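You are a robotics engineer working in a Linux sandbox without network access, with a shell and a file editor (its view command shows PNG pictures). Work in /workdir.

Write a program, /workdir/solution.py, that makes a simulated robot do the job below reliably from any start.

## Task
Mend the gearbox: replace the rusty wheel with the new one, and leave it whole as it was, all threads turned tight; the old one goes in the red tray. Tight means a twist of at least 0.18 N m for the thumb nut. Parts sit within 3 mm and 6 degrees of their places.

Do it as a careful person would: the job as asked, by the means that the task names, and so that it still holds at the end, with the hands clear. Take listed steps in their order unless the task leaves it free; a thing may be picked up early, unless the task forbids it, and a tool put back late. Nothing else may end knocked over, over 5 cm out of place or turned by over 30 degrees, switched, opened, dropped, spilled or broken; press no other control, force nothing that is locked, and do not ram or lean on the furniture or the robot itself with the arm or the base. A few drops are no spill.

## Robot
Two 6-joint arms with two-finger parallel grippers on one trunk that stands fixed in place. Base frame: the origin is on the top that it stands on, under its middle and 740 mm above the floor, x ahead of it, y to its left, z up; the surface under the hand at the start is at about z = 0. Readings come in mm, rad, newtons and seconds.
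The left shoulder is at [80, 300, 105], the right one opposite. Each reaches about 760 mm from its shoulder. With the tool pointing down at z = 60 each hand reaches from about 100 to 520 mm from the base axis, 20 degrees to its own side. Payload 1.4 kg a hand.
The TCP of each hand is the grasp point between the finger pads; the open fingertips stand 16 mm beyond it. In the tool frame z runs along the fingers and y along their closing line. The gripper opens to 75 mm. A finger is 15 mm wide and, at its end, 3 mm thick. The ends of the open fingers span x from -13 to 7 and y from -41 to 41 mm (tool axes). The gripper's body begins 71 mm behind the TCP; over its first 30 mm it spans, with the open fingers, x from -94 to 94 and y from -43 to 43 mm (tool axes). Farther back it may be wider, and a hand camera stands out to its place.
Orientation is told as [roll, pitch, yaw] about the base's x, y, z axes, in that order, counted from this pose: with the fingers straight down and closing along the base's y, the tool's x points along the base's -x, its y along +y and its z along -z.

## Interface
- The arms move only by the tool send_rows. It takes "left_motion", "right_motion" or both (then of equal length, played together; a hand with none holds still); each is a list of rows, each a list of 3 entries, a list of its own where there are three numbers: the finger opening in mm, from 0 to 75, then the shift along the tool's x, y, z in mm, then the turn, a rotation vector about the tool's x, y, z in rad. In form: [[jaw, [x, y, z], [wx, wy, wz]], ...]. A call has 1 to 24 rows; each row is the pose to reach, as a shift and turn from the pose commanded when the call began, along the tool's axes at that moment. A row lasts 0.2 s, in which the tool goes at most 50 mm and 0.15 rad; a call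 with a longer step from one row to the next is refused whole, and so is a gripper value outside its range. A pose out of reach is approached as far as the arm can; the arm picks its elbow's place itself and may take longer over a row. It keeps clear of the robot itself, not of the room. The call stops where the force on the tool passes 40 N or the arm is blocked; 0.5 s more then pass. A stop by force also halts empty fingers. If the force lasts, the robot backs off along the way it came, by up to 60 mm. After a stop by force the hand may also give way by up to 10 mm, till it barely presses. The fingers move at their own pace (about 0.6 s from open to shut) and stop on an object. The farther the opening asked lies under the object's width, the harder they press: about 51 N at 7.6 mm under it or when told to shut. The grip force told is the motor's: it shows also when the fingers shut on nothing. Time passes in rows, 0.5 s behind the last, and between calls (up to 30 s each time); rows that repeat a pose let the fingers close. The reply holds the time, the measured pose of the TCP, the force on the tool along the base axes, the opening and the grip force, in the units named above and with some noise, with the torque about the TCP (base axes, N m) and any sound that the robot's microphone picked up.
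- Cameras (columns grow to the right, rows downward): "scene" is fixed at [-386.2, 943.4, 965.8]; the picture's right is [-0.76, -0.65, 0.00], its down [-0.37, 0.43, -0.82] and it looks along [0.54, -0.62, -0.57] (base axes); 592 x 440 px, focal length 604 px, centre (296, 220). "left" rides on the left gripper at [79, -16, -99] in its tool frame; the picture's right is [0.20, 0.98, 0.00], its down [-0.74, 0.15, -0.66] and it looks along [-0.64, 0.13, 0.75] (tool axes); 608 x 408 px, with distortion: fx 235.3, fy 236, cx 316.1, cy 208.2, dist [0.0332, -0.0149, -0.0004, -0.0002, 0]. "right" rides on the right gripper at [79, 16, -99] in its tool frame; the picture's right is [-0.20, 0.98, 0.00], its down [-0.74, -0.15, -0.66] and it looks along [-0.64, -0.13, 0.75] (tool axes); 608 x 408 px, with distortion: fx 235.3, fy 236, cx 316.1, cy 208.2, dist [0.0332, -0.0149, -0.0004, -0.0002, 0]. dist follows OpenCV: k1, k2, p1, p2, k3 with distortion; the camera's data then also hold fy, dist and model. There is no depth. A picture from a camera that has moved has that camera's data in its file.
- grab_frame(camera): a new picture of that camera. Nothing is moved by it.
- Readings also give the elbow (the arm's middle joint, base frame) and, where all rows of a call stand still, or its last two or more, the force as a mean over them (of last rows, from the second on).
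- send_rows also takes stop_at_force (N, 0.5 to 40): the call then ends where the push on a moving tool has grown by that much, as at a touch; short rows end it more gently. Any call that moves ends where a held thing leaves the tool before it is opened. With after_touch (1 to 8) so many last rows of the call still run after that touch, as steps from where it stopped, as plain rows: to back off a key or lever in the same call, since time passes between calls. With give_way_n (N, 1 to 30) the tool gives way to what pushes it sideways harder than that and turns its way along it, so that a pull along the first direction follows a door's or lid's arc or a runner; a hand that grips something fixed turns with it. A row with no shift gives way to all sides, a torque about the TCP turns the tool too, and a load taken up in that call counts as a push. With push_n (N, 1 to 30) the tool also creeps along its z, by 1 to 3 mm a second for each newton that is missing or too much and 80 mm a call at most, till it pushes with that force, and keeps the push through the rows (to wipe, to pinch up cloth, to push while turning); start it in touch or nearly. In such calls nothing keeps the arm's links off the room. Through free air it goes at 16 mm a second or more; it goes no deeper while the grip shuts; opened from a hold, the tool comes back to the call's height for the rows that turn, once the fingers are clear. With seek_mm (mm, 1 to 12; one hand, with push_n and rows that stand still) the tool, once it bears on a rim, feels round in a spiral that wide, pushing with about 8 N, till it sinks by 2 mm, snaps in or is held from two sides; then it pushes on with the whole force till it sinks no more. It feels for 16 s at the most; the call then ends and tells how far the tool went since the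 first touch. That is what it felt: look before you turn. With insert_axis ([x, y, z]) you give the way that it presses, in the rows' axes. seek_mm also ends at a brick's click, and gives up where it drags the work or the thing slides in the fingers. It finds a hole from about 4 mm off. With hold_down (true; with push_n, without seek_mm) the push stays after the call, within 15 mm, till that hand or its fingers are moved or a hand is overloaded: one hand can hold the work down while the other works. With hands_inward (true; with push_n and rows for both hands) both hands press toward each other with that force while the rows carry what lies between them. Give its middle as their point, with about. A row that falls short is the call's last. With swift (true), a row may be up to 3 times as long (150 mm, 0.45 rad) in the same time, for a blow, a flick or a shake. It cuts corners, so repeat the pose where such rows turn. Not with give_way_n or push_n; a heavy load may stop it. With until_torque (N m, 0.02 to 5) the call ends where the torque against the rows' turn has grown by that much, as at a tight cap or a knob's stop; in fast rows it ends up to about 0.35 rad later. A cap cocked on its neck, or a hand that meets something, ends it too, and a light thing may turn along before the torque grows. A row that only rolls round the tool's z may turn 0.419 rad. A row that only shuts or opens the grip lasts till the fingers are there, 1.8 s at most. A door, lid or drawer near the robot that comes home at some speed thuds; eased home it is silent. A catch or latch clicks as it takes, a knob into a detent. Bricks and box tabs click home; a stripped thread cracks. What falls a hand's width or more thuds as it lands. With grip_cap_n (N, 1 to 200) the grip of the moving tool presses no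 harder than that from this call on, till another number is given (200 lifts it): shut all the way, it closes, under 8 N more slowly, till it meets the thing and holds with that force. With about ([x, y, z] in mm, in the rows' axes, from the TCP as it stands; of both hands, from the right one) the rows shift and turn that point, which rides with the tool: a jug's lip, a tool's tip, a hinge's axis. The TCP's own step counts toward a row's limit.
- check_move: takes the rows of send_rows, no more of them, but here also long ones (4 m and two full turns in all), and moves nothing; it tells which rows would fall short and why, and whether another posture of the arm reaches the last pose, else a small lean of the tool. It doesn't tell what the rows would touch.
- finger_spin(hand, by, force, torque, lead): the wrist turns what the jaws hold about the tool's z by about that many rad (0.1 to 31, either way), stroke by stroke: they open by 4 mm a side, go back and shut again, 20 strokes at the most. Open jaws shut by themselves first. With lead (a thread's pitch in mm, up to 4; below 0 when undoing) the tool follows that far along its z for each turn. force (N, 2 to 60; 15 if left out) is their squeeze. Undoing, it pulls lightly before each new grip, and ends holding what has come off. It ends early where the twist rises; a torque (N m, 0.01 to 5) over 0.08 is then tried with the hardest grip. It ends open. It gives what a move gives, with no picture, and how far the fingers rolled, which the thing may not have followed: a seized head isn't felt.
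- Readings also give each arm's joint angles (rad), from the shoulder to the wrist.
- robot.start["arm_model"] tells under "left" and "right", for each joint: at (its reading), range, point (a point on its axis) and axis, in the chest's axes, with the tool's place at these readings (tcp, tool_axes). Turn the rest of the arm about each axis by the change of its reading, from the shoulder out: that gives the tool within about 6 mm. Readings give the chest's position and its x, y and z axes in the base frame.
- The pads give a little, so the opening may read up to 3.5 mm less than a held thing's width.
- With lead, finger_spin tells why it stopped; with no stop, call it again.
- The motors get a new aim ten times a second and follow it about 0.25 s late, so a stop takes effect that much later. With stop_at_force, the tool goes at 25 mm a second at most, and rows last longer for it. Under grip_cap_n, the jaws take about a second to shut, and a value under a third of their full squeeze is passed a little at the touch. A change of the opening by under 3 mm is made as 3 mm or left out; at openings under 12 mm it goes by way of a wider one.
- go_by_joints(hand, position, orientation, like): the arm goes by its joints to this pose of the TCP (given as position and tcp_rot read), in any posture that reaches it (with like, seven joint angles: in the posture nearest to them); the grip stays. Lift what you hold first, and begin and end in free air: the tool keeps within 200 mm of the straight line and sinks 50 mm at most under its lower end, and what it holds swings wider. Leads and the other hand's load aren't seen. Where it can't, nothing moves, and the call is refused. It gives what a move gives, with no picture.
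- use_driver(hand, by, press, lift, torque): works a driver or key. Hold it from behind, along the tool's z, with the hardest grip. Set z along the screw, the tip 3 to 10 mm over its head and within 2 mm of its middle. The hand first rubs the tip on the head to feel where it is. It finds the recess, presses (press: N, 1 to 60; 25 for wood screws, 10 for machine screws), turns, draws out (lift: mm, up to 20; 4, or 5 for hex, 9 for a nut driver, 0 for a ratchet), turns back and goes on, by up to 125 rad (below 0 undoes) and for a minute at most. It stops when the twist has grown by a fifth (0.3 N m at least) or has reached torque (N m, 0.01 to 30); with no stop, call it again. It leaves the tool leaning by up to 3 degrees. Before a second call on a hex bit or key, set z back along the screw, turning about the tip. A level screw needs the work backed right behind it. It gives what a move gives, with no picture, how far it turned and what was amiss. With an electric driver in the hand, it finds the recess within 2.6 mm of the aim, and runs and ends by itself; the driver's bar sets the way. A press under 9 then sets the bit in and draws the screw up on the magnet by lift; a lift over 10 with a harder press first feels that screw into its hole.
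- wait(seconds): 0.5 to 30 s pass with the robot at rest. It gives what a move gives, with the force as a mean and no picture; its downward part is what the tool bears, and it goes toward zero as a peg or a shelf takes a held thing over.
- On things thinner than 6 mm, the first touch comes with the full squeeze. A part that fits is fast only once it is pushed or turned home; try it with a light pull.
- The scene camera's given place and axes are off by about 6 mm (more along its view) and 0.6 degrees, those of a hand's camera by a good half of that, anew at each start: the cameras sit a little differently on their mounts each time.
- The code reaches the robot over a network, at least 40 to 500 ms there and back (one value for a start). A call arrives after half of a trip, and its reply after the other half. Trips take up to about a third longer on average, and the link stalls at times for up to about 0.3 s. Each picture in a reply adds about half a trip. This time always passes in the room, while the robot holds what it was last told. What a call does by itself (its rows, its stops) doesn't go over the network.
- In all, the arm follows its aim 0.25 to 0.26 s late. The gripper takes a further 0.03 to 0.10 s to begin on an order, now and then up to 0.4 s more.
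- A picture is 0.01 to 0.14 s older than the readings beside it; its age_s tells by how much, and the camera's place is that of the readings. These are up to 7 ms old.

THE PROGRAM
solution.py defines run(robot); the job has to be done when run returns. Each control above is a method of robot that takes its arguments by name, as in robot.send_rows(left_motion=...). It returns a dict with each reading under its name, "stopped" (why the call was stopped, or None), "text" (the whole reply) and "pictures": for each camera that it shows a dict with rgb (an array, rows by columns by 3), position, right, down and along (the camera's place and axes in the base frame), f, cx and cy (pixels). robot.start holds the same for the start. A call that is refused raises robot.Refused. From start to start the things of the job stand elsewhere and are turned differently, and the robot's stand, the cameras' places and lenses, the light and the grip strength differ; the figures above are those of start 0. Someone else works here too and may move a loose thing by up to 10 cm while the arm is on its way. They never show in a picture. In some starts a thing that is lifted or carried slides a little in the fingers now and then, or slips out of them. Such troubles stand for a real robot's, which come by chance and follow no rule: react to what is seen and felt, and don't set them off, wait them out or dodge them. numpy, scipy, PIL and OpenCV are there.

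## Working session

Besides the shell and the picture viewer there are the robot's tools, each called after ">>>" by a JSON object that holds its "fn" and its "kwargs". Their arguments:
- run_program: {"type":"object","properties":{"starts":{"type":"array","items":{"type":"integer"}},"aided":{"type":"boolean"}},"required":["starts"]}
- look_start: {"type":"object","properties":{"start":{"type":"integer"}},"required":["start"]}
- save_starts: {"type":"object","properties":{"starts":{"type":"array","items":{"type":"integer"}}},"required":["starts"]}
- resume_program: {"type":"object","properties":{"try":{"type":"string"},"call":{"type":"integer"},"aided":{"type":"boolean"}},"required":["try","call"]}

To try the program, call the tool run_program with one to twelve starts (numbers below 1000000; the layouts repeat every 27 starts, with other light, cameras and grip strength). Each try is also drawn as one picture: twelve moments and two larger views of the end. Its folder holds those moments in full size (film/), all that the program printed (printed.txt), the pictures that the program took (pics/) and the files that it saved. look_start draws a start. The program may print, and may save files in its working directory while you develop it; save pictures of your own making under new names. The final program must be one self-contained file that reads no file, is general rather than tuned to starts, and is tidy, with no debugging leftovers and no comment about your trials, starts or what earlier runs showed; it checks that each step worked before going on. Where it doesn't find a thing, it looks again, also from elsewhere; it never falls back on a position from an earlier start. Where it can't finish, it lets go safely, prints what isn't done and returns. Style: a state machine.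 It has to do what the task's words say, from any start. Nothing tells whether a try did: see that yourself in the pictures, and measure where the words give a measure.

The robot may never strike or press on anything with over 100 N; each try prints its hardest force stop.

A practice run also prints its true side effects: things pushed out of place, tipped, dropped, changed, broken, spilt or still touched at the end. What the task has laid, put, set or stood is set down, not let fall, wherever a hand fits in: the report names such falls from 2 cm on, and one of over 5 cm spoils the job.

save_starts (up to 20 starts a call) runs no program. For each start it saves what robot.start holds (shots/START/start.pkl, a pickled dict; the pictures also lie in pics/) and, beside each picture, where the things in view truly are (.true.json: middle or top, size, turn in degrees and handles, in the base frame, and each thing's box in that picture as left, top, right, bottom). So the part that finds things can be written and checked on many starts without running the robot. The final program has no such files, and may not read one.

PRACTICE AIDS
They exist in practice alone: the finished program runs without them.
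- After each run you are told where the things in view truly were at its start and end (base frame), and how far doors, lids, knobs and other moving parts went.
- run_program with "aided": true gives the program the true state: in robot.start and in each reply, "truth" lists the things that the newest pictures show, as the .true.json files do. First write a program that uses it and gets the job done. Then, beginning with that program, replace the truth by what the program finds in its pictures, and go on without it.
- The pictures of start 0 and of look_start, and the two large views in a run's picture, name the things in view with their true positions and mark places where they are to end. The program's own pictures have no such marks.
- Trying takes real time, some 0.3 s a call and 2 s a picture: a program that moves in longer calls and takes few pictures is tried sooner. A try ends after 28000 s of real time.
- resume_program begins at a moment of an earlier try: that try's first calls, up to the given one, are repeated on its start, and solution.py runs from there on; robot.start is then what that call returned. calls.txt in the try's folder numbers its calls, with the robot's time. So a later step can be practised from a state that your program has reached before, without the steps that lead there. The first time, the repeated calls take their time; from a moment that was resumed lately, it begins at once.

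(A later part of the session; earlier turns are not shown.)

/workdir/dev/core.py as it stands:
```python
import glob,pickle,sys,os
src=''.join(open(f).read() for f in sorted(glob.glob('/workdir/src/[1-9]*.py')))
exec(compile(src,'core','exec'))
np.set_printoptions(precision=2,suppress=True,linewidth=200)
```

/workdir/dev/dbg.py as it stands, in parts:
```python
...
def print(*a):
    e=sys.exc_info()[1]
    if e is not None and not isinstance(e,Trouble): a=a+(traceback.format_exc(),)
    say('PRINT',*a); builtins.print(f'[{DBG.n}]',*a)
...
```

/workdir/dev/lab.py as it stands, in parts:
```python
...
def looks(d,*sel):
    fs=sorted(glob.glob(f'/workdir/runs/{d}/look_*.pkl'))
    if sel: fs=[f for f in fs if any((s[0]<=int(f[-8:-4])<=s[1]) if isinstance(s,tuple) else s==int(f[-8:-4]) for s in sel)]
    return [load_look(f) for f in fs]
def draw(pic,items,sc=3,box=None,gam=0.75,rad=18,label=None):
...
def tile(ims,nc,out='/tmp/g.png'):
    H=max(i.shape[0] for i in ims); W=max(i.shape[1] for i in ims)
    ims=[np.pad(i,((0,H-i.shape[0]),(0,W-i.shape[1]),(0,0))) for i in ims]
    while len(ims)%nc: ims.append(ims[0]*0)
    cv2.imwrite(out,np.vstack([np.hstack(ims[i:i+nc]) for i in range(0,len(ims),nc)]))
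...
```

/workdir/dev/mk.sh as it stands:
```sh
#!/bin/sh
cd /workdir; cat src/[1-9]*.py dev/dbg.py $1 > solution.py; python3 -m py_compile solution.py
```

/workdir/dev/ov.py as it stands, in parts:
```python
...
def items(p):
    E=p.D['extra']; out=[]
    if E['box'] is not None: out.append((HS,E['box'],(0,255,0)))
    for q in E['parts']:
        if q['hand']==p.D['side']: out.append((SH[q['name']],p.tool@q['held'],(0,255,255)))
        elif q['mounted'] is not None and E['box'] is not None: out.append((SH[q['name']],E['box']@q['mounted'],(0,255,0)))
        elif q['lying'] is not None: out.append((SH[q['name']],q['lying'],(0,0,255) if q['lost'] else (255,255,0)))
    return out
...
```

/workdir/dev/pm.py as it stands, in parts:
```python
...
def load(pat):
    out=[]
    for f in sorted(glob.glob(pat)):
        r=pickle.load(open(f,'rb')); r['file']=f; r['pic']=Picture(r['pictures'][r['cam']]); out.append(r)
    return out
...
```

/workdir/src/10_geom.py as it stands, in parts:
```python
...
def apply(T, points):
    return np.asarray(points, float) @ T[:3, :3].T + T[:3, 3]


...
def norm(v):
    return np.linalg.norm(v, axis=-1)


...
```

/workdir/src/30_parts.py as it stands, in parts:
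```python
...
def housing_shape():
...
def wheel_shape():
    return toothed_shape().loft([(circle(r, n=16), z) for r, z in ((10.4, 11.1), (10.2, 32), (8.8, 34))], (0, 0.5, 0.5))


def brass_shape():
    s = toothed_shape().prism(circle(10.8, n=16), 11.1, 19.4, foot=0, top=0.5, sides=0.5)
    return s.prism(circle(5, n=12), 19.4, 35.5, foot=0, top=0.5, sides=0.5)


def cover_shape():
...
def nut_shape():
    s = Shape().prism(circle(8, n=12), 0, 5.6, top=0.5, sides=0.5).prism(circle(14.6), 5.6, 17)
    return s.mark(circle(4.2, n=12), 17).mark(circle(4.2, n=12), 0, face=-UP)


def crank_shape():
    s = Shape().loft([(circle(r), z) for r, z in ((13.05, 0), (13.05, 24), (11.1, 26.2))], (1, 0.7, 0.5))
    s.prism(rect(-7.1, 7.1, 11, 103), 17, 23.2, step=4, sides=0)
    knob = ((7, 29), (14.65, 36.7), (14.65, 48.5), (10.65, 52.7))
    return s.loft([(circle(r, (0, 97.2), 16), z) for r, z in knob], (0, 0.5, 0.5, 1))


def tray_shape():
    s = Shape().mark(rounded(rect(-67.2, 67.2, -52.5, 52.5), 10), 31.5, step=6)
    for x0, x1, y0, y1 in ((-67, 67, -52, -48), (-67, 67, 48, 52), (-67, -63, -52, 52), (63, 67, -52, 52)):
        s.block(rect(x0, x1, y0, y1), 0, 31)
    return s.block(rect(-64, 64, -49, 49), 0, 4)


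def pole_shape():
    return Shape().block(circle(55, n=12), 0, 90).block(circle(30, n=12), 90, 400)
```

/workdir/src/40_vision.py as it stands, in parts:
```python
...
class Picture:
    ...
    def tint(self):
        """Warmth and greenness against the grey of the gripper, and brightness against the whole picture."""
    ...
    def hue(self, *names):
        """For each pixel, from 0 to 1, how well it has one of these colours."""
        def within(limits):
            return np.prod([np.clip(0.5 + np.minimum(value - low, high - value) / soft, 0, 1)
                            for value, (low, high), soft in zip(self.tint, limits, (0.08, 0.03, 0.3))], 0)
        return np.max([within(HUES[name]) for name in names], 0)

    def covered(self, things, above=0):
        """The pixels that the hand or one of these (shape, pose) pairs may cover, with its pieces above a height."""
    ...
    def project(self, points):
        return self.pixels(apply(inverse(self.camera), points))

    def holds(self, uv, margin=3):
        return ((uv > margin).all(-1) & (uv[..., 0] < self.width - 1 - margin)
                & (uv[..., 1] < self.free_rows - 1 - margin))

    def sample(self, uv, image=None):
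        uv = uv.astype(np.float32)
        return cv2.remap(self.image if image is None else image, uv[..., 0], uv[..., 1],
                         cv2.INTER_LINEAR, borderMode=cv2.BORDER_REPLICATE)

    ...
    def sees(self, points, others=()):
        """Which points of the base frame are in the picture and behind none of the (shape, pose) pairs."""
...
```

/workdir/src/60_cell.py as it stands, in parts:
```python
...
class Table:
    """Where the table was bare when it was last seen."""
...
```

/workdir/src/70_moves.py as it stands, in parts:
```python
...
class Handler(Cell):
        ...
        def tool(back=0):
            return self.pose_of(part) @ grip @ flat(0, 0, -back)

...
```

```bash
cd /workdir; cat > dev/tints.py <<'E'
exec(open('/workdir/dev/lab.py').read())
SH=dict(zip(['crank','thumb nut','cover','rusty wheel','new wheel','brass wheel','red tray'],[crank_shape(),nut_shape(),cover_shape(),wheel_shape(),wheel_shape(),brass_shape(),tray_shape()]))
HS=housing_shape(); PS=pole_shape(); TB=Table()
def known(p):
    E=p.D['extra']; out={}
    if E['box'] is None: return None
    out['box']=(HS,E['box']); out['pole']=(PS,np.eye(4))
    for i,q in enumerate(E['parts']):
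        if q['hand']:
            if q['hand']==p.D['side']: out[q['name']+str(i)]=(SH[q['name']],p.tool@q['held'])
        elif q['mounted'] is not None: out[q['name']+str(i)]=(SH[q['name']],E['box']@q['mounted'])
        elif q['lying'] is not None and not q['lost']: out[q['name']+str(i)]=(SH[q['name']],q['lying'])
    return out
def absolute(p):
    light=np.log(cv2.GaussianBlur(p.image,(0,0),0.8)+6); r,g,b=light.transpose(2,0,1); return r-b,g-(r+b)/2,light.mean(-1)
if __name__=='__main__':
  for d in sys.argv[1:]:
    L=looks(d); B=[np.unpackbits(p.D['extra']['bare'])[:101*241].reshape(101,241) for p in L if 'bare' in p.D['extra']]
    good=cv2.erode((np.mean(B,0)>0.3).astype(np.uint8),np.ones((5,5)))>0; good[80:]=0; good[:,:20]=0; good[:,-20:]=0
    for side in ('right','left'):
        G=[];W=[];Cv=[];Nw=[];Md=[]
        for p in [p for p in L if p.D['side']==side][2:60]:
            K=known(p)
            if not K: continue
            w,l,b=absolute(p); G.append(np.median(w[330:,200:420]))
            uv=p.project(TB.points); cov=p.covered(list(K.values())); eye=p.camera[:3,3]
            s=p.holds(uv)&good&(p.sample(uv,cov)==0)&(norm(TB.points-eye)<2.3*eye[2]); W.append(p.sample(uv,w)[s])
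            for nm,out,pts in (('cover3',Cv,np.array([(x,y,4.1) for x in (-50,-40,0,40,50) for y in (-10,0,10)])),('new wheel5',Nw,np.array([(14*np.cos(a),14*np.sin(a),11.1) for a in range(7)]+[(0,0,34),(4,0,34),(0,4,34)]))):
                if nm in K:
                    P=apply(K[nm][1],pts); s=p.sees(P,[v for k,v in K.items() if k!=nm])&(norm(P-eye)<300)
                    if s.any(): out.append(p.sample(p.project(P[s])[None],w)[0])
        pc=lambda X,q:np.percentile(np.concatenate(X),q).round(2) if X else None
        if G: print(d,side[0],'grip',np.percentile(G,[0,50,100]).round(2),'first',round(G[0],2),'wood',pc(W,[1,5,25,50,90]),'cover',pc(Cv,[10,50,90]),'new',pc(Nw,[10,50,90]))
E
OMP_NUM_THREADS=1 python3 dev/tints.py 033_start118 033_start119 033_start121 033_start122 030_start5 030_start6 030_start7 029_start13 029_start4 028_start109 026_start11 026_start15 026_start2 > /tmp/o1 &
OMP_NUM_THREADS=1 python3 dev/tints.py 026_start59 025_start0 025_start1 025_start3 023_start67 023_start68 023_start73 023_start75 023_start83 023_start84 023_start87 023_start88 023_start89 023_start91 > /tmp/o2; wait; cat /tmp/o1 /tmp/o2
```

```text
033_start118 r grip [0.11 0.12 0.14] first 0.13 wood [0.08 0.18 0.32 0.39 0.47] cover [0.01 0.02 0.06] new [0.   0.01 0.04]
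033_start118 l grip [0.1  0.13 0.15] first 0.1 wood [0.11 0.22 0.34 0.4  0.5 ] cover [-0.    0.07  0.1 ] new [0.05 0.09 0.12]
033_start119 r grip [0.08 0.14 0.16] first 0.15 wood [0.07 0.13 0.27 0.33 0.48] cover [0.01 0.05 0.08] new [0.04 0.06 0.2 ]
033_start119 l grip [-0.03  0.08  0.11] first 0.04 wood [0.06 0.16 0.27 0.33 0.43] cover [0.04 0.05 0.07] new [-0.04 -0.    0.17]
033_start121 r grip [0.21 0.23 0.28] first 0.25 wood [0.14 0.22 0.44 0.51 0.56] cover [0.07 0.13 0.17] new None
033_start121 l grip [0.08 0.13 0.17] first 0.08 wood [0.17 0.23 0.33 0.4  0.52] cover [0.12 0.13 0.14] new None
033_start122 r grip [0.17 0.18 0.19] first 0.19 wood [0.25 0.33 0.44 0.49 0.54] cover [0.02 0.11 0.14] new [0.01 0.01 0.1 ]
033_start122 l grip [0.16 0.28 0.29] first 0.24 wood [0.34 0.43 0.49 0.56 0.67] cover [0.15 0.21 0.25] new [0.11 0.2  0.28]
030_start5 r grip [0.11 0.13 0.15] first 0.14 wood [0.23 0.33 0.43 0.46 0.5 ] cover [0.05 0.08 0.1 ] new [0.04 0.1  0.11]
030_start5 l grip [0.19 0.22 0.25] first 0.2 wood [0.33 0.41 0.49 0.55 0.62] cover [0.13 0.18 0.21] new [0.13 0.2  0.3 ]
030_start6 r grip [0.1  0.13 0.17] first 0.15 wood [0.14 0.22 0.36 0.42 0.46] cover [0.03 0.06 0.09] new [-0.03 -0.03 -0.03]
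030_start6 l grip [0.07 0.13 0.15] first 0.1 wood [0.26 0.31 0.39 0.43 0.5 ] cover [0.08 0.1  0.14] new [0.06 0.09 0.13]
030_start7 r grip [-0.06 -0.05 -0.04] first -0.05 wood [0.03 0.11 0.19 0.24 0.33] cover [-0.09 -0.07 -0.04] new [-0.09 -0.09 -0.08]
030_start7 l grip [0.01 0.04 0.06] first 0.01 wood [0.13 0.17 0.26 0.3  0.4 ] cover [-0.04 -0.    0.01] new [-0.04 -0.01  0.03]
029_start13 r grip [0.02 0.02 0.09] first 0.03 wood [0.12 0.19 0.27 0.34 0.39] cover [-0.    0.01  0.02] new [-0.01  0.03  0.05]
029_start13 l grip [0.06 0.1  0.14] first 0.09 wood [0.21 0.26 0.34 0.4  0.45] cover [0.06 0.07 0.1 ] new None
029_start4 r grip [0.07 0.08 0.09] first 0.09 wood [0.1  0.21 0.32 0.4  0.45] cover [0.   0.02 0.04] new [0.03 0.04 0.04]
029_start4 l grip [-0.03  0.04  0.05] first 0.0 wood [0.16 0.21 0.29 0.37 0.43] cover [-0.02  0.    0.02] new [-0.02 -0.    0.05]
028_start109 r grip [0.01 0.02 0.03] first 0.03 wood [0.1  0.18 0.29 0.34 0.38] cover [0.   0.01 0.02] new [-0.13  0.01  0.01]
028_start109 l grip [-0.03 -0.01  0.01] first -0.01 wood [0.12 0.18 0.25 0.3  0.35] cover [-0.07 -0.04 -0.02] new [-0.08 -0.05  0.  ]
026_start11 r grip [0.16 0.17 0.29] first 0.18 wood [0.09 0.15 0.32 0.37 0.5 ] cover [0.05 0.1  0.15] new [0.32 0.37 0.47]
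026_start11 l grip [0.13 0.14 0.15] first 0.14 wood [0.19 0.27 0.36 0.44 0.5 ] cover [0.12 0.13 0.14] new None
026_start15 r grip [0.06 0.08 0.18] first 0.09 wood [0.1  0.22 0.33 0.39 0.44] cover [-0.    0.    0.04] new [-0. -0.  0.]
026_start15 l grip [0.07 0.11 0.12] first 0.09 wood [0.14 0.23 0.34 0.42 0.49] cover [0.03 0.06 0.09] new [0.05 0.08 0.12]
026_start2 r grip [0.04 0.05 0.07] first 0.06 wood [0.03 0.16 0.29 0.35 0.39] cover [-0.04 -0.02 -0.  ] new [-0.04 -0.03  0.05]
026_start2 l grip [0.14 0.15 0.16] first 0.15 wood [0.17 0.3  0.41 0.47 0.52] cover [0.07 0.12 0.15] new [0.07 0.12 0.29]
026_start59 r grip [0.17 0.19 0.24] first 0.2 wood [0.28 0.35 0.42 0.48 0.55] cover [0.03 0.1  0.12] new [0.03 0.12 0.14]
026_start59 l grip [0.04 0.12 0.16] first 0.11 wood [0.26 0.35 0.42 0.47 0.54] cover [-0.01  0.09  0.11] new [0.05 0.1  0.18]
025_start0 r grip [0.13 0.17 0.2 ] first 0.18 wood [0.16 0.27 0.36 0.4  0.51] cover [0.02 0.04 0.09] new None
025_start0 l grip [0.04 0.14 0.15] first 0.09 wood [0.06 0.2  0.38 0.45 0.52] cover [0.07 0.11 0.17] new [0.09 0.13 0.33]
025_start1 r grip [0.12 0.12 0.21] first 0.13 wood [0.08 0.2  0.33 0.4  0.47] cover [0.02 0.07 0.1 ] new None
025_start1 l grip [0.09 0.14 0.17] first 0.12 wood [0.13 0.27 0.39 0.45 0.51] cover [0.08 0.11 0.15] new [0.05 0.17 0.48]
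025_start3 r grip [0.07 0.1  0.2 ] first 0.1 wood [0.04 0.17 0.32 0.39 0.45] cover [-0.    0.01  0.04] new None
025_start3 l grip [-0.19 -0.1  -0.05] first -0.1 wood [-0.09  0.02  0.19  0.27  0.32] cover [-0.11 -0.08 -0.05] new [-0.11 -0.03  0.26]
023_start67 r grip [0.03 0.04 0.06] first 0.05 wood [0.08 0.16 0.27 0.35 0.41] cover [-0.01  0.02  0.04] new [-0.02  0.03  0.06]
023_start67 l grip [0.08 0.1  0.15] first 0.1 wood [0.22 0.26 0.35 0.41 0.48] cover [0.07 0.08 0.13] new None
023_start68 r grip [0.11 0.13 0.14] first 0.13 wood [0.22 0.28 0.34 0.42 0.47] cover [0.03 0.06 0.09] new None
023_start68 l grip [0.07 0.15 0.17] first 0.12 wood [0.15 0.25 0.34 0.42 0.49] cover [0.07 0.1  0.13] new [0.   0.04 0.1 ]
023_start73 r grip [0.12 0.12 0.14] first 0.13 wood [0.16 0.25 0.37 0.44 0.5 ] cover [0.   0.07 0.09] new [-0.    0.    0.07]
023_start73 l grip [0.01 0.03 0.05] first 0.02 wood [0.14 0.2  0.28 0.34 0.43] cover [-0.05 -0.01  0.03] new [-0.05 -0.02  0.01]
023_start75 r grip [0.06 0.07 0.1 ] first 0.08 wood [0.11 0.16 0.3  0.37 0.43] cover [0.02 0.03 0.04] new [0.03 0.03 0.05]
023_start75 l grip [0.   0.02 0.04] first 0.02 wood [0.1  0.19 0.27 0.33 0.39] cover [-0.02 -0.    0.02] new [-0.03 -0.02  0.04]
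023_start83 r grip [0.   0.02 0.04] first 0.02 wood [0.   0.15 0.27 0.32 0.36] cover [-0.05 -0.01  0.01] new [-0.06 -0.04  0.05]
023_start83 l grip [0.03 0.09 0.17] first 0.03 wood [0.08 0.21 0.34 0.41 0.45] cover [0.03 0.05 0.09] new [0.02 0.05 0.09]
023_start84 r grip [0.07 0.09 0.16] first 0.13 wood [0.08 0.18 0.3  0.38 0.43] cover [-0.01  0.02  0.05] new [-0.03 -0.01  0.  ]
023_start84 l grip [0.11 0.17 0.18] first 0.12 wood [0.18 0.29 0.4  0.48 0.54] cover [0.08 0.11 0.14] new [0.09 0.11 0.15]
023_start87 r grip [0.08 0.09 0.09] first 0.09 wood [0.13 0.22 0.3  0.39 0.44] cover [-0.    0.01  0.04] new [-0.    0.    0.05]
023_start87 l grip [-0.03  0.05  0.06] first 0.01 wood [0.17 0.24 0.31 0.37 0.44] cover [-0.01  0.02  0.06] new [0.   0.02 0.05]
023_start88 r grip [0.11 0.15 0.17] first 0.15 wood [0.08 0.17 0.29 0.36 0.47] cover [0.   0.02 0.08] new [0.01 0.02 0.03]
023_start88 l grip [-0.01  0.05  0.06] first -0.01 wood [0.11 0.17 0.27 0.32 0.43] cover [-0.05  0.02  0.03] new [-0.05 -0.01  0.04]
023_start89 r grip [0.12 0.14 0.15] first 0.15 wood [0.16 0.32 0.4  0.46 0.52] cover [0.02 0.06 0.09] new [-0.    0.07  0.15]
023_start89 l grip [0.06 0.11 0.14] first 0.06 wood [0.13 0.25 0.36 0.44 0.53] cover [-0.01  0.08  0.11] new [-0.    0.07  0.1 ]
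023_start91 r grip [0.12 0.15 0.2 ] first 0.17 wood [0.11 0.19 0.33 0.4  0.48] cover [0.01 0.03 0.07] new [0.   0.01 0.07]
023_start91 l grip [-0.01  0.03  0.04] first 0.0 wood [0.06 0.14 0.26 0.31 0.42] cover [-0.07 -0.01  0.03] new [-0.05  0.    0.03]
```

```bash
cd /workdir; cat > /tmp/a.py <<'E'
import cv2,numpy as np,glob,json
ims=[]
for s in (10,13,14,11):
    f=glob.glob(f'shots/{s}/pics/*scene*.png')[0]; ims.append(cv2.resize(cv2.imread(f)[40:400,60:592],None,fx=1.3,fy=1.3,interpolation=cv2.INTER_CUBIC))
cv2.imwrite('/tmp/g.png',np.vstack([np.hstack(ims[:2]),np.hstack(ims[2:])]))
for s in range(27):
    T=json.load(open(glob.glob(f'shots/{s}/pics/*scene*.true.json')[0])); T=T if isinstance(T,list) else T.get('things',T)
    if s==0: print([t['name'] for t in T])
    out=[]
    for t in T:
        c=t.get('middle') or t.get('top')
        if any(k in t['name'] for k in ('gearbox','tray','rag','new','plate')) or True:
            if not any(k in t['name'] for k in ('nut','cover','crank','rusty','brass')): out.append(f"{t['name'][:9]}({c[0]:.0f},{c[1]:.0f},{t.get('turn',0):.0f})")
    print(s,' '.join(out))
E
python3 /tmp/a.py
```

```text
['gearbox housing', 'new wheel', 'gear cover', 'thumb nut', 'thumb nut', 'crank', 'rusty wheel', 'scrap', 'red tray', 'green parts tray', 'opener leaflet', 'yellow t-shirt']Traceback (most recent call last):
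  File "/tmp/a.py", line 13, in <module>
    if not any(k in t['name'] for k in ('nut','cover','crank','rusty','brass')): out.append(f"{t['name'][:9]}({c[0]:.0f},{c[1]:.0f},{t.get('turn',0):.0f})")
                                                                                                               ~^^^
TypeError: 'NoneType' object is not subscriptable
```

View /tmp/g.png

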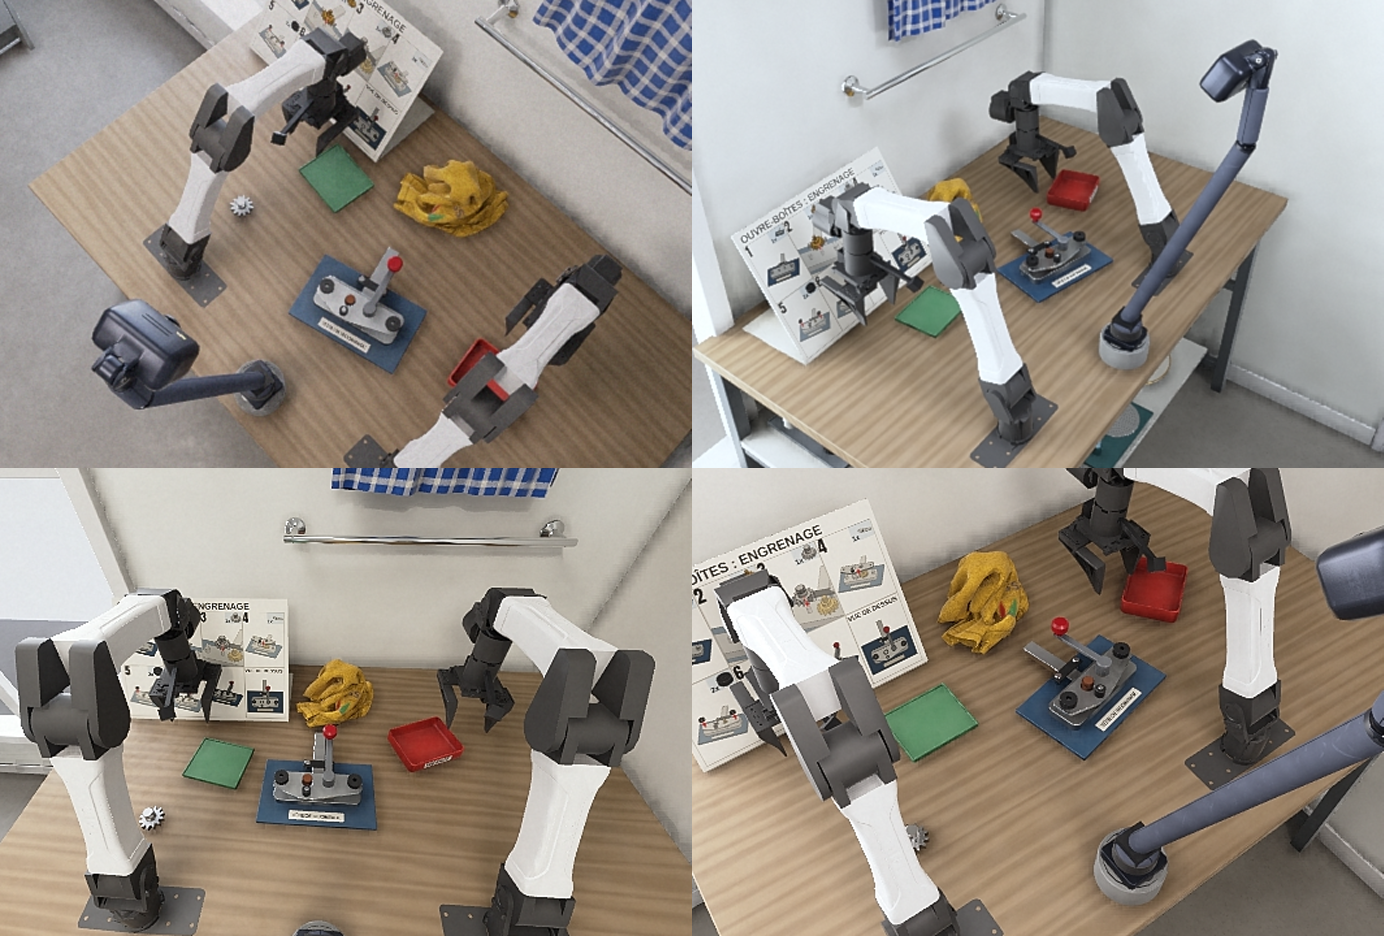

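```bash
cd /workdir; cat > /tmp/a.py <<'E'
import cv2,numpy as np,glob,json
for s in range(27):
    T=json.load(open(glob.glob(f'shots/{s}/pics/*scene*.true.json')[0])); T=T if isinstance(T,list) else T.get('things',T)
    if s==0: print([t for t in T if t['name'] in('green parts tray','opener leaflet','yellow t-shirt','gearbox housing')])
    out=[]
    for t in T:
        c=t.get('middle') or t.get('top') or t.get('centre') or [0,0]
        if not any(k in t['name'] for k in ('nut','cover','crank','rusty','brass','scrap')): out.append(f"{t['name'][:5]}({c[0]:.0f},{c[1]:.0f},{t.get('turn',0):.0f})")
    print(s,' '.join(out))
E
python3 /tmp/a.py; cat dev/survey_only.py
```

```text
[{'name': 'gearbox housing', 'centre': [251.0, -32.0, 29.0], 'size': [240.0, 225.0, 58.0], 'yaw': -91.0, 'tilt': 0, 'foot_top_z': [0.0, 58.0], 'box': [320, 244, 423, 320]}, {'name': 'green parts tray', 'centre': [340.0, 260.0, 6.0], 'size': [130.0, 110.0, 11.0], 'yaw': -90.0, 'tilt': 0, 'foot_top_z': [0.0, 11.0], 'box': [211, 292, 286, 347]}, {'name': 'opener leaflet', 'centre': [599.0, 339.0, 133.0], 'size': [420.0, 193.0, 265.0], 'yaw': -91.0, 'tilt': 0, 'foot_top_z': [0.0, 265.0], 'box': [29, 152, 241, 354]}, {'name': 'yellow t-shirt', 'centre': [568.0, -33.0, 38.0], 'corners': [[468.0, 39.0, 10.0], [593.0, -129.0, 7.0], [671.0, -104.0, 7.0], [550.0, 79.0, 9.0]], 'top_z': 135.0, 'own_corners': [[653.0, -44.0, 2.0], [563.0, -60.0, 2.0], [550.0, 67.0, 1.0], [625.0, -108.0, 2.0]], 'lies_open': 0.17, 'neck': [479.0, 27.0, 1.0], 'box': [234, 206, 284, 244]}]
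0 gearb(251,-32,0) new w(442,218,0) red t(333,-290,0) green(340,260,0) opene(599,339,0) yello(568,-33,0)
1 gearb(236,12,0) new w(312,289,0) green(342,300,0) red t(379,-348,0) opene(581,321,0) yello(568,-33,0) grey (555,413,0)
2 gearb(206,-7,0) new w(217,217,0) green(372,300,0) red t(450,-321,0) opene(574,364,0) yello(568,-33,0)
3 gearb(199,5,0) new w(231,279,0) green(366,285,0) red t(386,-212,0) opene(593,373,0) yello(568,-33,0)
4 gearb(284,46,0) new w(433,267,0) red t(396,-238,0) green(357,387,0) opene(595,402,0) yello(568,67,0)
5 gearb(282,-30,0) new w(382,333,0) red t(369,-352,0) green(355,238,0) opene(582,325,0) yello(568,-33,0)
6 gearb(292,-25,0) new w(444,206,0) red t(431,-283,0) green(340,260,0) opene(612,356,0) yello(568,-33,0)
7 gearb(285,-21,0) new w(394,276,0) green(365,287,0) red t(344,-307,0) opene(585,359,0) yello(568,-33,0)
8 gearb(265,-17,0) new w(209,177,0) red t(367,-283,0) green(350,227,0) opene(545,412,0) yello(518,17,0)
9 gearb(191,-30,0) new w(157,158,0) red t(358,-297,0) opene(534,337,0) green(298,232,0) yello(518,-33,0)
10 gearb(284,-11,0) new w(233,315,0) red t(336,-300,0) green(429,226,0) opene(616,404,0) yello(568,17,0)
11 gearb(323,-159,0) new w(223,231,0) red t(415,-430,0) opene(613,239,0) green(397,98,0) yello(568,-133,0)
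12 gearb(233,-61,0) new w(214,231,0) red t(409,-333,0) green(340,250,0) opene(602,367,0) yello(568,-33,0)
13 gearb(304,-162,0) new w(437,33,0) red t(400,-442,0) green(397,142,0) opene(601,212,0) yello(568,-133,0) glass(220,313,0) grey (555,313,0) pump (625,401,0)
14 gearb(329,12,0) new w(214,344,0) green(356,241,0) red t(428,-235,0) opene(582,307,0) yello(568,-33,0)
15 gearb(245,35,0) new w(397,247,0) green(368,260,0) red t(440,-199,0) opene(574,382,0) yello(568,-33,0)
16 gearb(204,-16,0) new w(182,191,0) green(317,326,0) red t(297,-274,0) opene(537,372,0) yello(518,17,0)
17 gearb(285,-34,0) new w(271,340,0) red t(425,-309,0) green(371,261,0) opene(590,370,0) yello(568,-33,0)
18 gearb(234,66,0) new w(343,475,0) red t(368,-231,0) green(295,338,0) opene(526,434,0) yello(518,67,0)
19 gearb(261,-49,0) opene(536,317,0) green(294,290,0) red t(278,-348,0) yello(518,-33,0) grey (505,413,0) pump (575,501,0)
20 gearb(262,-58,0) new w(395,263,0) red t(434,-319,0) green(363,244,0) opene(587,317,0) yello(568,-33,0)
21 gearb(278,37,0) new w(234,393,0) green(355,365,0) red t(389,-195,0) opene(602,418,0) yello(568,67,0)
22 gearb(249,-30,0) new w(394,279,0) red t(387,-295,0) green(372,255,0) opene(586,350,0) yello(568,-33,0)
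23 gearb(222,-105,0) new w(281,171,0) red t(330,-398,0) opene(545,194,0) yello(517,-133,0) green(295,134,0)
24 gearb(248,20,0) new w(304,351,0) green(304,351,0) red t(291,-256,0) opene(551,374,0) yello(518,17,0)
25 gearb(240,-8,0) new w(438,228,0) red t(361,-288,0) green(340,310,0) opene(591,415,0) yello(568,17,0)
26 gearb(249,3,0) new w(236,227,0) green(361,266,0) red t(342,-356,0) opene(594,356,0) yello(568,-33,0)
Job.crank_off=lambda self: Step.DONE
```

```bash
cd /workdir; cat > /tmp/a.py <<'E'
import glob,pickle,re,collections
by=collections.defaultdict(list)
for d in sorted(glob.glob('runs/0[123]*_start*')):
    fs=sorted(glob.glob(d+'/look_*.pkl'))
    if len(fs)<12 or int(fs[0][-8:-4])>3: continue
    D=pickle.load(open(fs[10],'rb'))
    if 'extra' not in D or 'state' not in D['extra']: continue
    by[int(d.split('start')[1])%27].append(d[5:])
for k in range(27): print(k,by[k])
E
python3 /tmp/a.py; ls runs/032_start122 runs/032_start122/film; cat runs/032_start122/printed.txt; cat runs/032_start118/printed.txt
```

```text
0 ['016_start0', '018_start27', '020_start81', '025_start0']
1 ['018_start28', '020_start82', '025_start1', '028_start109', '029_start109', '030_start109', '031_start109']
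2 ['023_start83', '026_start2']
3 ['016_start3', '023_start84', '025_start3']
4 ['017_start4', '018_start31', '020_start58', '026_start4', '029_start4']
5 ['018_start32', '020_start59', '026_start59', '030_start5']
6 ['023_start87', '030_start6', '031_start6']
7 ['023_start88', '030_start7']
8 ['023_start89', '031_start8']
9 ['017_start9', '018_start36', '020_start63', '026_start9']
10 ['023_start91', '033_start118']
11 ['017_start11', '018_start38', '020_start65', '026_start11', '033_start119']
12 []
13 ['017_start13', '018_start40', '020_start67', '023_start67', '025_start13', '029_start13', '033_start121']
14 ['018_start41', '020_start68', '023_start68', '033_start122']
15 ['017_start15', '026_start15']
16 []
17 []
18 ['017_start18', '018_start45', '020_start72']
19 ['017_start19', '018_start46', '020_start73', '023_start73']
20 []
21 ['018_start48', '020_start75', '023_start75']
22 []
23 ['017_start23', '018_start50', '020_start77']
24 []
25 []
26 []
runs/032_start122:
calls.txt
film
film.png
pics
printed.txt
solution.py

runs/032_start122/film:
00_0s.png
01_34s.png
02_75s.png
03_116s.png
04_167s.png
05_238s.png
06_305s.png
07_432s.png
08_605s.png
09_748s.png
10_879s.png
11_981s.png
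Trouble with 'put the cover back': there is no room for the cover.
Trouble with 'put the cover back': there is no room for the cover.
Trouble with 'put the cover back': there is no room for the cover.
Trouble with 'put the cover back': there is no room for the cover.
Trouble with 'put the cover back': there is no room for the cover.
Trouble with 'put the cover back': there is no room for the cover.
Not done: put the cover back; turn the thumb nuts on tight; put the crank back; look the work over.
Trouble with 'take off the cover': there is no room for the cover.
Trouble with 'take off the cover': there is no room for the cover.
Trouble with 'take off the cover': there is no room for the cover.
Trouble with 'take off the cover': there is no room for the cover.
Trouble with 'take off the cover': there is no room for the cover.
Trouble with 'take off the cover': there is no room for the cover.
Not done: take off the cover; put the rusty wheel in the red tray; put in the new wheel; put the cover back; turn the thumb nuts on tight; put the crank back; look the work over.
```

```bash
cd /workdir; sh dev/mk.sh dev/survey_only.py; tail -3 solution.py
```

```text
    except Exception: print(traceback.format_exc())
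    print('END',j.link.last['time'])
Job.crank_off=lambda self: Step.DONE
```

>>> {"fn": "run_program", "kwargs": {"starts": [12,16,17,20,22,24,25,26]}}

```text
start 12: the program ran to its end; ended at 73 s after 34 calls; force stops 0; side effects: none; picture: runs/034_start12/film.png
truly, at the start (base frame, mm): gearbox housing middle [233.0, -61.0, 29.0], turned -107.0 degrees; new wheel middle [214.0, 231.0, 17.0], turned -88.0 degrees; gear cover middle [190.0, -47.0, 53.0], turned -107.0 degrees; thumb nut middle [220.0, 21.0, 55.0], turned -107.0 degrees; thumb nut middle [175.0, -120.0, 55.0], turned -107.0 degrees; crank middle [238.0, -86.0, 76.0], turned -92.0 degrees; rusty wheel middle [204.0, -30.0, 45.0], turned -107.0 degrees; scrap top [409.0, -333.0, 4.0], turned -111.0 degrees; red tray middle [409.0, -333.0, 16.0], turned -111.0 degrees; green parts tray middle [340.0, 250.0, 6.0], turned -106.0 degrees; opener leaflet middle [602.0, 367.0, 133.0], turned -88.0 degrees; yellow t-shirt middle [568.0, -33.0, 38.0], its own corners (two of the hem, then the upper outer ends) [[653.0, -44.0, 2.0], [563.0, -60.0, 2.0], [550.0, 67.0, 1.0], [625.0, -108.0, 2.0]], the middle of its top edge [479.0, 27.0, 1.0], 17% lying open
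truly, at the end (base frame, mm): gearbox housing middle [233.0, -61.0, 29.0], turned -107.0 degrees; new wheel middle [214.0, 231.0, 17.0], turned -88.0 degrees; gear cover middle [190.0, -47.0, 53.0], turned -107.0 degrees; thumb nut middle [220.0, 21.0, 55.0], turned -107.0 degrees; crank middle [238.0, -86.0, 76.0], turned -92.0 degrees; rusty wheel middle [204.0, -30.0, 45.0], turned -107.0 degrees; scrap top [409.0, -333.0, 4.0], turned -111.0 degrees; red tray middle [409.0, -333.0, 16.0], turned -111.0 degrees; green parts tray middle [340.0, 250.0, 6.0], turned -106.0 degrees; opener leaflet middle [602.0, 367.0, 133.0], turned -88.0 degrees
[34] The gearbox is mended.
[34] END 72.6

start 16: the program ran to its end; ended at 99 s after 40 calls; force stops 0; side effects: none; picture: runs/034_start16/film.png
truly, at the start (base frame, mm): gearbox housing middle [204.0, -16.0, 29.0], turned -75.0 degrees; new wheel middle [182.0, 191.0, 17.0], turned 105.0 degrees; gear cover middle [160.0, -27.0, 53.0], turned -75.0 degrees; thumb nut middle [149.0, 46.0, 55.0], turned -75.0 degrees; thumb nut middle [186.0, -97.0, 55.0], turned -75.0 degrees; crank middle [221.0, -34.0, 76.0], turned -60.0 degrees; rusty wheel middle [162.0, -5.0, 45.0], turned -75.0 degrees; green parts tray middle [317.0, 326.0, 6.0], turned -118.0 degrees; red tray middle [297.0, -274.0, 16.0], turned -111.0 degrees; opener leaflet middle [537.0, 372.0, 133.0], turned -83.0 degrees; yellow t-shirt middle [518.0, 17.0, 38.0], its own corners (two of the hem, then the upper outer ends) [[603.0, 6.0, 2.0], [513.0, -10.0, 2.0], [500.0, 117.0, 1.0], [575.0, -58.0, 2.0]], the middle of its top edge [429.0, 77.0, 1.0], 17% lying open
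truly, at the end (base frame, mm): gearbox housing middle [204.0, -16.0, 29.0], turned -75.0 degrees; brass gear middle [173.0, -46.0, 46.0], turned -60.0 degrees; new wheel middle [182.0, 191.0, 17.0], turned 105.0 degrees; gear cover middle [160.0, -27.0, 53.0], turned -75.0 degrees; thumb nut middle [149.0, 46.0, 55.0], turned -75.0 degrees; thumb nut middle [186.0, -97.0, 55.0], turned -75.0 degrees; crank middle [221.0, -34.0, 76.0], turned -60.0 degrees; rusty wheel middle [162.0, -5.0, 45.0], turned -75.0 degrees; scrap top [297.0, -274.0, 4.0], turned -111.0 degrees; green parts tray middle [317.0, 326.0, 6.0], turned -118.0 degrees; red tray middle [297.0, -274.0, 16.0], turned -111.0 degrees; opener leaflet middle [537.0, 372.0, 133.0], turned -83.0 degrees
[40] The gearbox is mended.
[40] END 99.0

start 17: the program ran to its end; ended at 57 s after 34 calls; force stops 0; side effects: none; picture: runs/034_start17/film.png
truly, at the start (base frame, mm): gearbox housing middle [285.0, -34.0, 29.0], turned -101.0 degrees; new wheel middle [271.0, 340.0, 17.0], turned -64.0 degrees; gear cover middle [240.0, -26.0, 53.0], turned -101.0 degrees; thumb nut middle [262.0, 46.0, 55.0], turned -101.0 degrees; thumb nut middle [235.0, -100.0, 55.0], turned -101.0 degrees; crank middle [293.0, -58.0, 76.0], turned -86.0 degrees; rusty wheel middle [252.0, -6.0, 45.0], turned -101.0 degrees; scrap top [425.0, -309.0, 4.0], turned -93.0 degrees; red tray middle [425.0, -309.0, 16.0], turned -93.0 degrees; green parts tray middle [371.0, 261.0, 6.0], turned -109.0 degrees; opener leaflet middle [590.0, 370.0, 133.0], turned -93.0 degrees; yellow t-shirt middle [568.0, -33.0, 38.0], its own corners (two of the hem, then the upper outer ends) [[653.0, -44.0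, 2.0], [563.0, -60.0, 2.0], [550.0, 67.0, 1.0], [625.0, -108.0, 2.0]], the middle of its top edge [479.0, 27.0, 1.0], 17% lying open
truly, at the end (base frame, mm): gearbox housing middle [285.0, -34.0, 29.0], turned -101.0 degrees; new wheel middle [271.0, 340.0, 17.0], turned -64.0 degrees; gear cover middle [240.0, -26.0, 53.0], turned -101.0 degrees; thumb nut middle [262.0, 46.0, 55.0], turned -101.0 degrees; thumb nut middle [235.0, -100.0, 55.0], turned -101.0 degrees; crank middle [293.0, -58.0, 76.0], turned -86.0 degrees; rusty wheel middle [252.0, -6.0, 45.0], turned -101.0 degrees; scrap top [425.0, -309.0, 4.0], turned -93.0 degrees; red tray middle [425.0, -309.0, 16.0], turned -93.0 degrees; green parts tray middle [371.0, 261.0, 6.0], turned -109.0 degrees; opener leaflet middle [590.0, 370.0, 133.0], turned -93.0 degrees
[34] The gearbox is mended.
[34] END 57.4

start 20: the program ran to its end; ended at 75 s after 34 calls; force stops 0; side effects: none; picture: runs/034_start20/film.png
truly, at the start (base frame, mm): gearbox housing middle [262.0, -58.0, 29.0], turned -64.0 degrees; new wheel middle [395.0, 263.0, 25.0], turned -124.0 degrees; gear cover middle [221.0, -78.0, 53.0], turned -64.0 degrees; thumb nut middle [196.0, -8.0, 55.0], turned -64.0 degrees; thumb nut middle [261.0, -141.0, 55.0], turned -64.0 degrees; crank middle [283.0, -73.0, 76.0], turned -49.0 degrees; rusty wheel middle [219.0, -56.0, 45.0], turned -64.0 degrees; scrap top [434.0, -319.0, 4.0], turned -65.0 degrees; red tray middle [434.0, -319.0, 16.0], turned -65.0 degrees; green parts tray middle [363.0, 244.0, 6.0], turned -113.0 degrees; opener leaflet middle [587.0, 317.0, 133.0], turned -92.0 degrees; yellow t-shirt middle [568.0, -33.0, 38.0],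 its own corners (two of the hem, then the upper outer ends) [[653.0, -44.0, 2.0], [563.0, -60.0, 2.0], [550.0, 67.0, 1.0], [625.0, -108.0, 2.0]], the middle of its top edge [479.0, 27.0, 1.0], 17% lying open
truly, at the end (base frame, mm): gearbox housing middle [262.0, -58.0, 29.0], turned -64.0 degrees; new wheel middle [395.0, 263.0, 25.0], turned -124.0 degrees; gear cover middle [221.0, -78.0, 53.0], turned -64.0 degrees; thumb nut middle [196.0, -8.0, 55.0], turned -64.0 degrees; thumb nut middle [261.0, -141.0, 55.0], turned -64.0 degrees; crank middle [283.0, -73.0, 76.0], turned -49.0 degrees; rusty wheel middle [219.0, -56.0, 45.0], turned -64.0 degrees; scrap top [434.0, -319.0, 4.0], turned -65.0 degrees; red tray middle [434.0, -319.0, 16.0], turned -65.0 degrees; green parts tray middle [363.0, 244.0, 6.0], turned -113.0 degrees; opener leaflet middle [587.0, 317.0, 133.0], turned -92.0 degrees
[34] The gearbox is mended.
[34] END 75.1

start 22: the program ran to its end; ended at 60 s after 34 calls; force stops 0; side effects: none; picture: runs/034_start22/film.png
truly, at the start (base frame, mm): gearbox housing middle [249.0, -30.0, 29.0], turned -114.0 degrees; new wheel middle [394.0, 279.0, 25.0], turned -58.0 degrees; gear cover middle [207.0, -12.0, 53.0], turned -114.0 degrees; thumb nut middle [244.0, 53.0, 55.0], turned -114.0 degrees; thumb nut middle [185.0, -83.0, 55.0], turned -114.0 degrees; crank middle [251.0, -55.0, 76.0], turned -99.0 degrees; rusty wheel middle [223.0, 4.0, 45.0], turned -114.0 degrees; scrap top [387.0, -295.0, 4.0], turned -60.0 degrees; red tray middle [387.0, -295.0, 16.0], turned -60.0 degrees; green parts tray middle [372.0, 255.0, 6.0], turned -77.0 degrees; opener leaflet middle [586.0, 350.0, 133.0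], turned -94.0 degrees; yellow t-shirt middle [568.0, -33.0, 38.0], its own corners (two of the hem, then the upper outer ends) [[653.0, -44.0, 2.0], [563.0, -60.0, 2.0], [550.0, 67.0, 1.0], [625.0, -108.0, 2.0]], the middle of its top edge [479.0, 27.0, 1.0], 17% lying open
truly, at the end (base frame, mm): gearbox housing middle [249.0, -30.0, 29.0], turned -114.0 degrees; new wheel middle [394.0, 279.0, 25.0], turned -58.0 degrees; gear cover middle [207.0, -12.0, 53.0], turned -114.0 degrees; thumb nut middle [185.0, -83.0, 55.0], turned -114.0 degrees; scrap top [387.0, -295.0, 4.0], turned -60.0 degrees; red tray middle [387.0, -295.0, 16.0], turned -60.0 degrees; green parts tray middle [372.0, 255.0, 6.0], turned -77.0 degrees; opener leaflet middle [586.0, 350.0, 133.0], turned -94.0 degrees
[34] The gearbox is mended.
[34] END 59.7

start 24: the program ran to its end; ended at 59 s after 34 calls; force stops 0; side effects: none; picture: runs/034_start24/film.png
truly, at the start (base frame, mm): gearbox housing middle [248.0, 20.0, 29.0], turned -64.0 degrees; new wheel middle [304.0, 351.0, 25.0], turned -119.0 degrees; gear cover middle [207.0, 0.0, 53.0], turned -64.0 degrees; thumb nut middle [182.0, 70.0, 55.0], turned -64.0 degrees; thumb nut middle [247.0, -63.0, 55.0], turned -64.0 degrees; crank middle [269.0, 6.0, 76.0], turned -49.0 degrees; rusty wheel middle [205.0, 23.0, 45.0], turned -64.0 degrees; scrap top [291.0, -256.0, 4.0], turned -114.0 degrees; green parts tray middle [304.0, 351.0, 6.0], turned -119.0 degrees; red tray middle [291.0, -256.0, 16.0], turned -114.0 degrees; opener leaflet middle [551.0, 374.0, 133.0], turned -93.0 degrees; yellow t-shirt middle [518.0, 17.0, 38.0], its own corners (two of the hem, then the upper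 outer ends) [[603.0, 6.0, 2.0], [513.0, -10.0, 2.0], [500.0, 117.0, 1.0], [575.0, -58.0, 2.0]], the middle of its top edge [429.0, 77.0, 1.0], 17% lying open
truly, at the end (base frame, mm): gearbox housing middle [248.0, 20.0, 29.0], turned -64.0 degrees; new wheel middle [304.0, 351.0, 25.0], turned -119.0 degrees; gear cover middle [207.0, 0.0, 53.0], turned -64.0 degrees; thumb nut middle [182.0, 70.0, 55.0], turned -64.0 degrees; rusty wheel middle [205.0, 23.0, 45.0], turned -64.0 degrees; scrap top [291.0, -256.0, 4.0], turned -114.0 degrees; green parts tray middle [304.0, 351.0, 6.0], turned -119.0 degrees; red tray middle [291.0, -256.0, 16.0], turned -114.0 degrees; opener leaflet middle [551.0, 374.0, 133.0], turned -93.0 degrees
[34] The gearbox is mended.
[34] END 58.6

start 25: the program ran to its end; ended at 73 s after 34 calls; force stops 0; side effects: none; picture: runs/034_start25/film.png
truly, at the start (base frame, mm): gearbox housing middle [240.0, -8.0, 29.0], turned -55.0 degrees; new wheel middle [438.0, 228.0, 17.0], turned 68.0 degrees; gear cover middle [203.0, -34.0, 53.0], turned -55.0 degrees; thumb nut middle [167.0, 31.0, 55.0], turned -55.0 degrees; thumb nut middle [252.0, -90.0, 55.0], turned -55.0 degrees; crank middle [263.0, -19.0, 76.0], turned -40.0 degrees; rusty wheel middle [198.0, -12.0, 45.0], turned -55.0 degrees; scrap top [361.0, -288.0, 4.0], turned -83.0 degrees; red tray middle [361.0, -288.0, 16.0], turned -83.0 degrees; green parts tray middle [340.0, 310.0, 6.0], turned -78.0 degrees; opener leaflet middle [591.0, 415.0, 133.0], turned -92.0 degrees; yellow t-shirt middle [568.0, 17.0, 38.0], its own corners (two of the hem, then the upper outer ends) [[653.0, 6.0, 2.0], [563.0, -10.0, 2.0], [550.0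, 117.0, 1.0], [625.0, -58.0, 2.0]], the middle of its top edge [479.0, 77.0, 1.0], 17% lying open
truly, at the end (base frame, mm): gearbox housing middle [240.0, -8.0, 29.0], turned -55.0 degrees; new wheel middle [438.0, 228.0, 17.0], turned 68.0 degrees; scrap top [361.0, -288.0, 4.0], turned -83.0 degrees; green parts tray middle [340.0, 310.0, 6.0], turned -78.0 degrees; red tray middle [361.0, -288.0, 16.0], turned -83.0 degrees; opener leaflet middle [591.0, 415.0, 133.0], turned -92.0 degrees
[34] The gearbox is mended.
[34] END 73.3

start 26: the program ran to its end; ended at 58 s after 34 calls; force stops 0; side effects: none; picture: runs/034_start26/film.png
truly, at the start (base frame, mm): gearbox housing middle [249.0, 3.0, 29.0], turned -94.0 degrees; new wheel middle [236.0, 227.0, 17.0], turned 77.0 degrees; gear cover middle [203.0, 7.0, 53.0], turned -94.0 degrees; thumb nut middle [217.0, 80.0, 55.0], turned -94.0 degrees; thumb nut middle [206.0, -68.0, 55.0], turned -94.0 degrees; crank middle [259.0, -19.0, 76.0], turned -79.0 degrees; rusty wheel middle [213.0, 27.0, 45.0], turned -94.0 degrees; scrap top [342.0, -356.0, 4.0], turned -103.0 degrees; green parts tray middle [361.0, 266.0, 6.0], turned -112.0 degrees; red tray middle [342.0, -356.0, 16.0], turned -103.0 degrees; opener leaflet middle [594.0, 356.0, 133.0], turned -87.0 degrees; yellow t-shirt middle [568.0, -33.0, 38.0], its own corners (two of the hem, then the upper outer ends) [[653.0, -44.0, 2.0], [563.0, -60.0, 2.0], [550.0, 67.0, 1.0], [625.0, -108.0, 2.0]], the middle of its top edge [479.0, 27.0, 1.0], 17% lying open
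truly, at the end (base frame, mm): gearbox housing middle [249.0, 3.0, 29.0], turned -94.0 degrees; brass gear middle [210.0, -15.0, 46.0], turned -79.0 degrees; new wheel middle [236.0, 227.0, 17.0], turned 77.0 degrees; gear cover middle [203.0, 7.0, 53.0], turned -94.0 degrees; thumb nut middle [217.0, 80.0, 55.0], turned -94.0 degrees; crank middle [259.0, -19.0, 76.0], turned -79.0 degrees; rusty wheel middle [213.0, 27.0, 45.0], turned -94.0 degrees; scrap top [342.0, -356.0, 4.0], turned -103.0 degrees; red tray middle [342.0, -356.0, 16.0], turned -103.0 degrees; green parts tray middle [361.0, 266.0, 6.0], turned -112.0 degrees; opener leaflet middle [594.0, 356.0, 133.0], turned -87.0 degrees
[34] The gearbox is mended.
[34] END 58.3
```

```bash
cd /workdir; cat dev/ed.py; grep -n '"wood"\|table\.\|\.table' src/*.py | grep -v 'shape.table\|outline.table' | cut -c1-170; sed -n 1,118p src/20_shape.py | grep -n 'def \|hulls'
```

```text
def sub(f,a,b,n=1):
    s=open(f).read(); assert s.count(a)>=1,(f,a); assert n!=1 or s.count(a)==1,(f,a,s.count(a)); open(f,'w').write(s.replace(a,b))
def between(f,a,b,new):
    s=open(f).read(); i=s.index(a); j=s.index(b,i); open(f,'w').write(s[:i]+new+s[j:])
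G,SHP,P,V,A,C,M,F,J=[f'/workdir/src/{n}.py' for n in '10_geom 20_shape 30_parts 40_vision 50_arm 60_cell 70_moves 80_fit 90_job'.split()]
D='/workdir/dev/dbg.py'
src/20_shape.py:99:        t = self.table
src/40_vision.py:4:    "wood": ((0.14, 0.6), (-0.025, 0.11), (-9, 9)),
src/45_rummage.py:70:        possible = table.was_bare(self.spots) | (most > -self.spots[:, 2]) | (away < 50)
src/60_cell.py:43:        """How it meets a table in this grip: as nearly at rest as it can with the hand clear of the table."""
src/60_cell.py:82:        wood = cv2.medianBlur(picture.hue("wood").astype(np.float32), 5)
src/60_cell.py:111:        self.link, self.table = Link(robot), Table()
src/60_cell.py:140:        """Shape and pose of all that is known to stand on the table."""
src/60_cell.py:161:            self.table.learn(picture, self.carried())
src/60_cell.py:280:            fits = [fit(guess) for guess in finder.guesses(self.table.points, stances)]
src/70_moves.py:28:            least += DROOP * (~self.table.was_bare(under) & (norm(under[:, :2] - self.box[:2, 3]) > 170)).any()
src/70_moves.py:158:                pose, share = Rummage(pictures, part.shape, part.hues, self.things(part), place, self.table).best()
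src/70_moves.py:324:        outline, spots = self.footprint(part, grip), self.table.points[::3, ::3].reshape(-1, 3)
src/70_moves.py:325:        spots = spots[(spots[:, 0] > 90) & (spots[:, 0] < 360) & (self.table.room(spots) > 25)]
src/70_moves.py:333:            rooms = self.table.room(spots[:, None] + apply(stance, outline)).min(1, initial=99)
src/70_moves.py:363:                    self.table.reserve([])
src/70_moves.py:370:            free = self.table.room(apply(pose, self.footprint(part, inverse(part.held)))).min() > 6
src/90_job.py:54:        self.table.reserve([])
src/90_job.py:55:        self.table.reserve(self.berth(self.cover)[1])
src/90_job.py:67:        self.table.reserve([])
src/90_job.py:167:        """Stands a fallen part on the table. One that lies far from upright is turned in several goes."""
3:def circle(radius, centre=(0, 0), n=24, phase=0.0):
8:def rect(x0, x1, y0, y1):
12:def rounded(corners, radius, n=4):
27:    def __init__(self):
28:        self.rows, self.solids, self.hulls, self.guards = [], [], [], []
31:    def table(self):
36:    def skin(self):
38:        pairs = [pair for a, b in self.hulls
44:    def probes(self):
53:    def middle(self):
56:    def edge(self, a, b, face1, face2, weight, step, crease=False):
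62:    def loft(self, rings, weights=None, sides=1.0, step=3.0):
66:        self.hulls += zip(V, V[1:])
79:    def prism(self, outline, z0, z1, foot=1.0, top=1.0, **options):
82:    def block(self, outline, z0, z1):
85:    def guard(self, outline, z0, z1):
88:        self.hulls += room.hulls
92:    def mark(self, outline, z, weight=1.0, step=3.0, face=UP):
98:    def facing(self, eye):
104:    def hides(self, points, eye, grow):
114:    def distance(self, points, guarded=True):
```

```bash
cd /workdir; cat > /tmp/a.py <<'E'
exec(open('/workdir/dev/lab.py').read())
ims=[]
for a in sys.argv[1:]:
  d,n=a.split(':')
  for p in looks(d,(int(n),int(n)+30))[:1]:
    a=draw(p,[],1)[:292]
    wood=cv2.medianBlur(p.hue("wood").astype(np.float32),5)
    sharp=cv2.morphologyEx(p.tint[2],cv2.MORPH_GRADIENT,np.ones((7,7)))
    glare=(p.hue("grey")>0.3)&(p.tint[2]>-0.25)&(cv2.dilate(sharp,np.ones((5,5)))<0.16)
    m=np.zeros_like(a); m[...,1]=(wood[:292]>0.5)*160; m[...,2]=(glare&(wood<=0.5))[:292]*255; m[...,0]=(glare&(wood<=0.5)&(p.tint[0]>0.06))[:292]*255
    ims+=[cv2.resize(x,None,fx=.62,fy=.62,interpolation=cv2.INTER_AREA) for x in (a,m)]
tile(ims,4)
E
OMP_NUM_THREADS=1 python3 /tmp/a.py 033_start121:8 033_start121:46 033_start121:48 033_start121:22 033_start119:20 033_start119:300 033_start118:22 033_start118:270 026_start11:46 025_start3:22 023_start83:8 023_start91:280
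```

```text
(no output)
```

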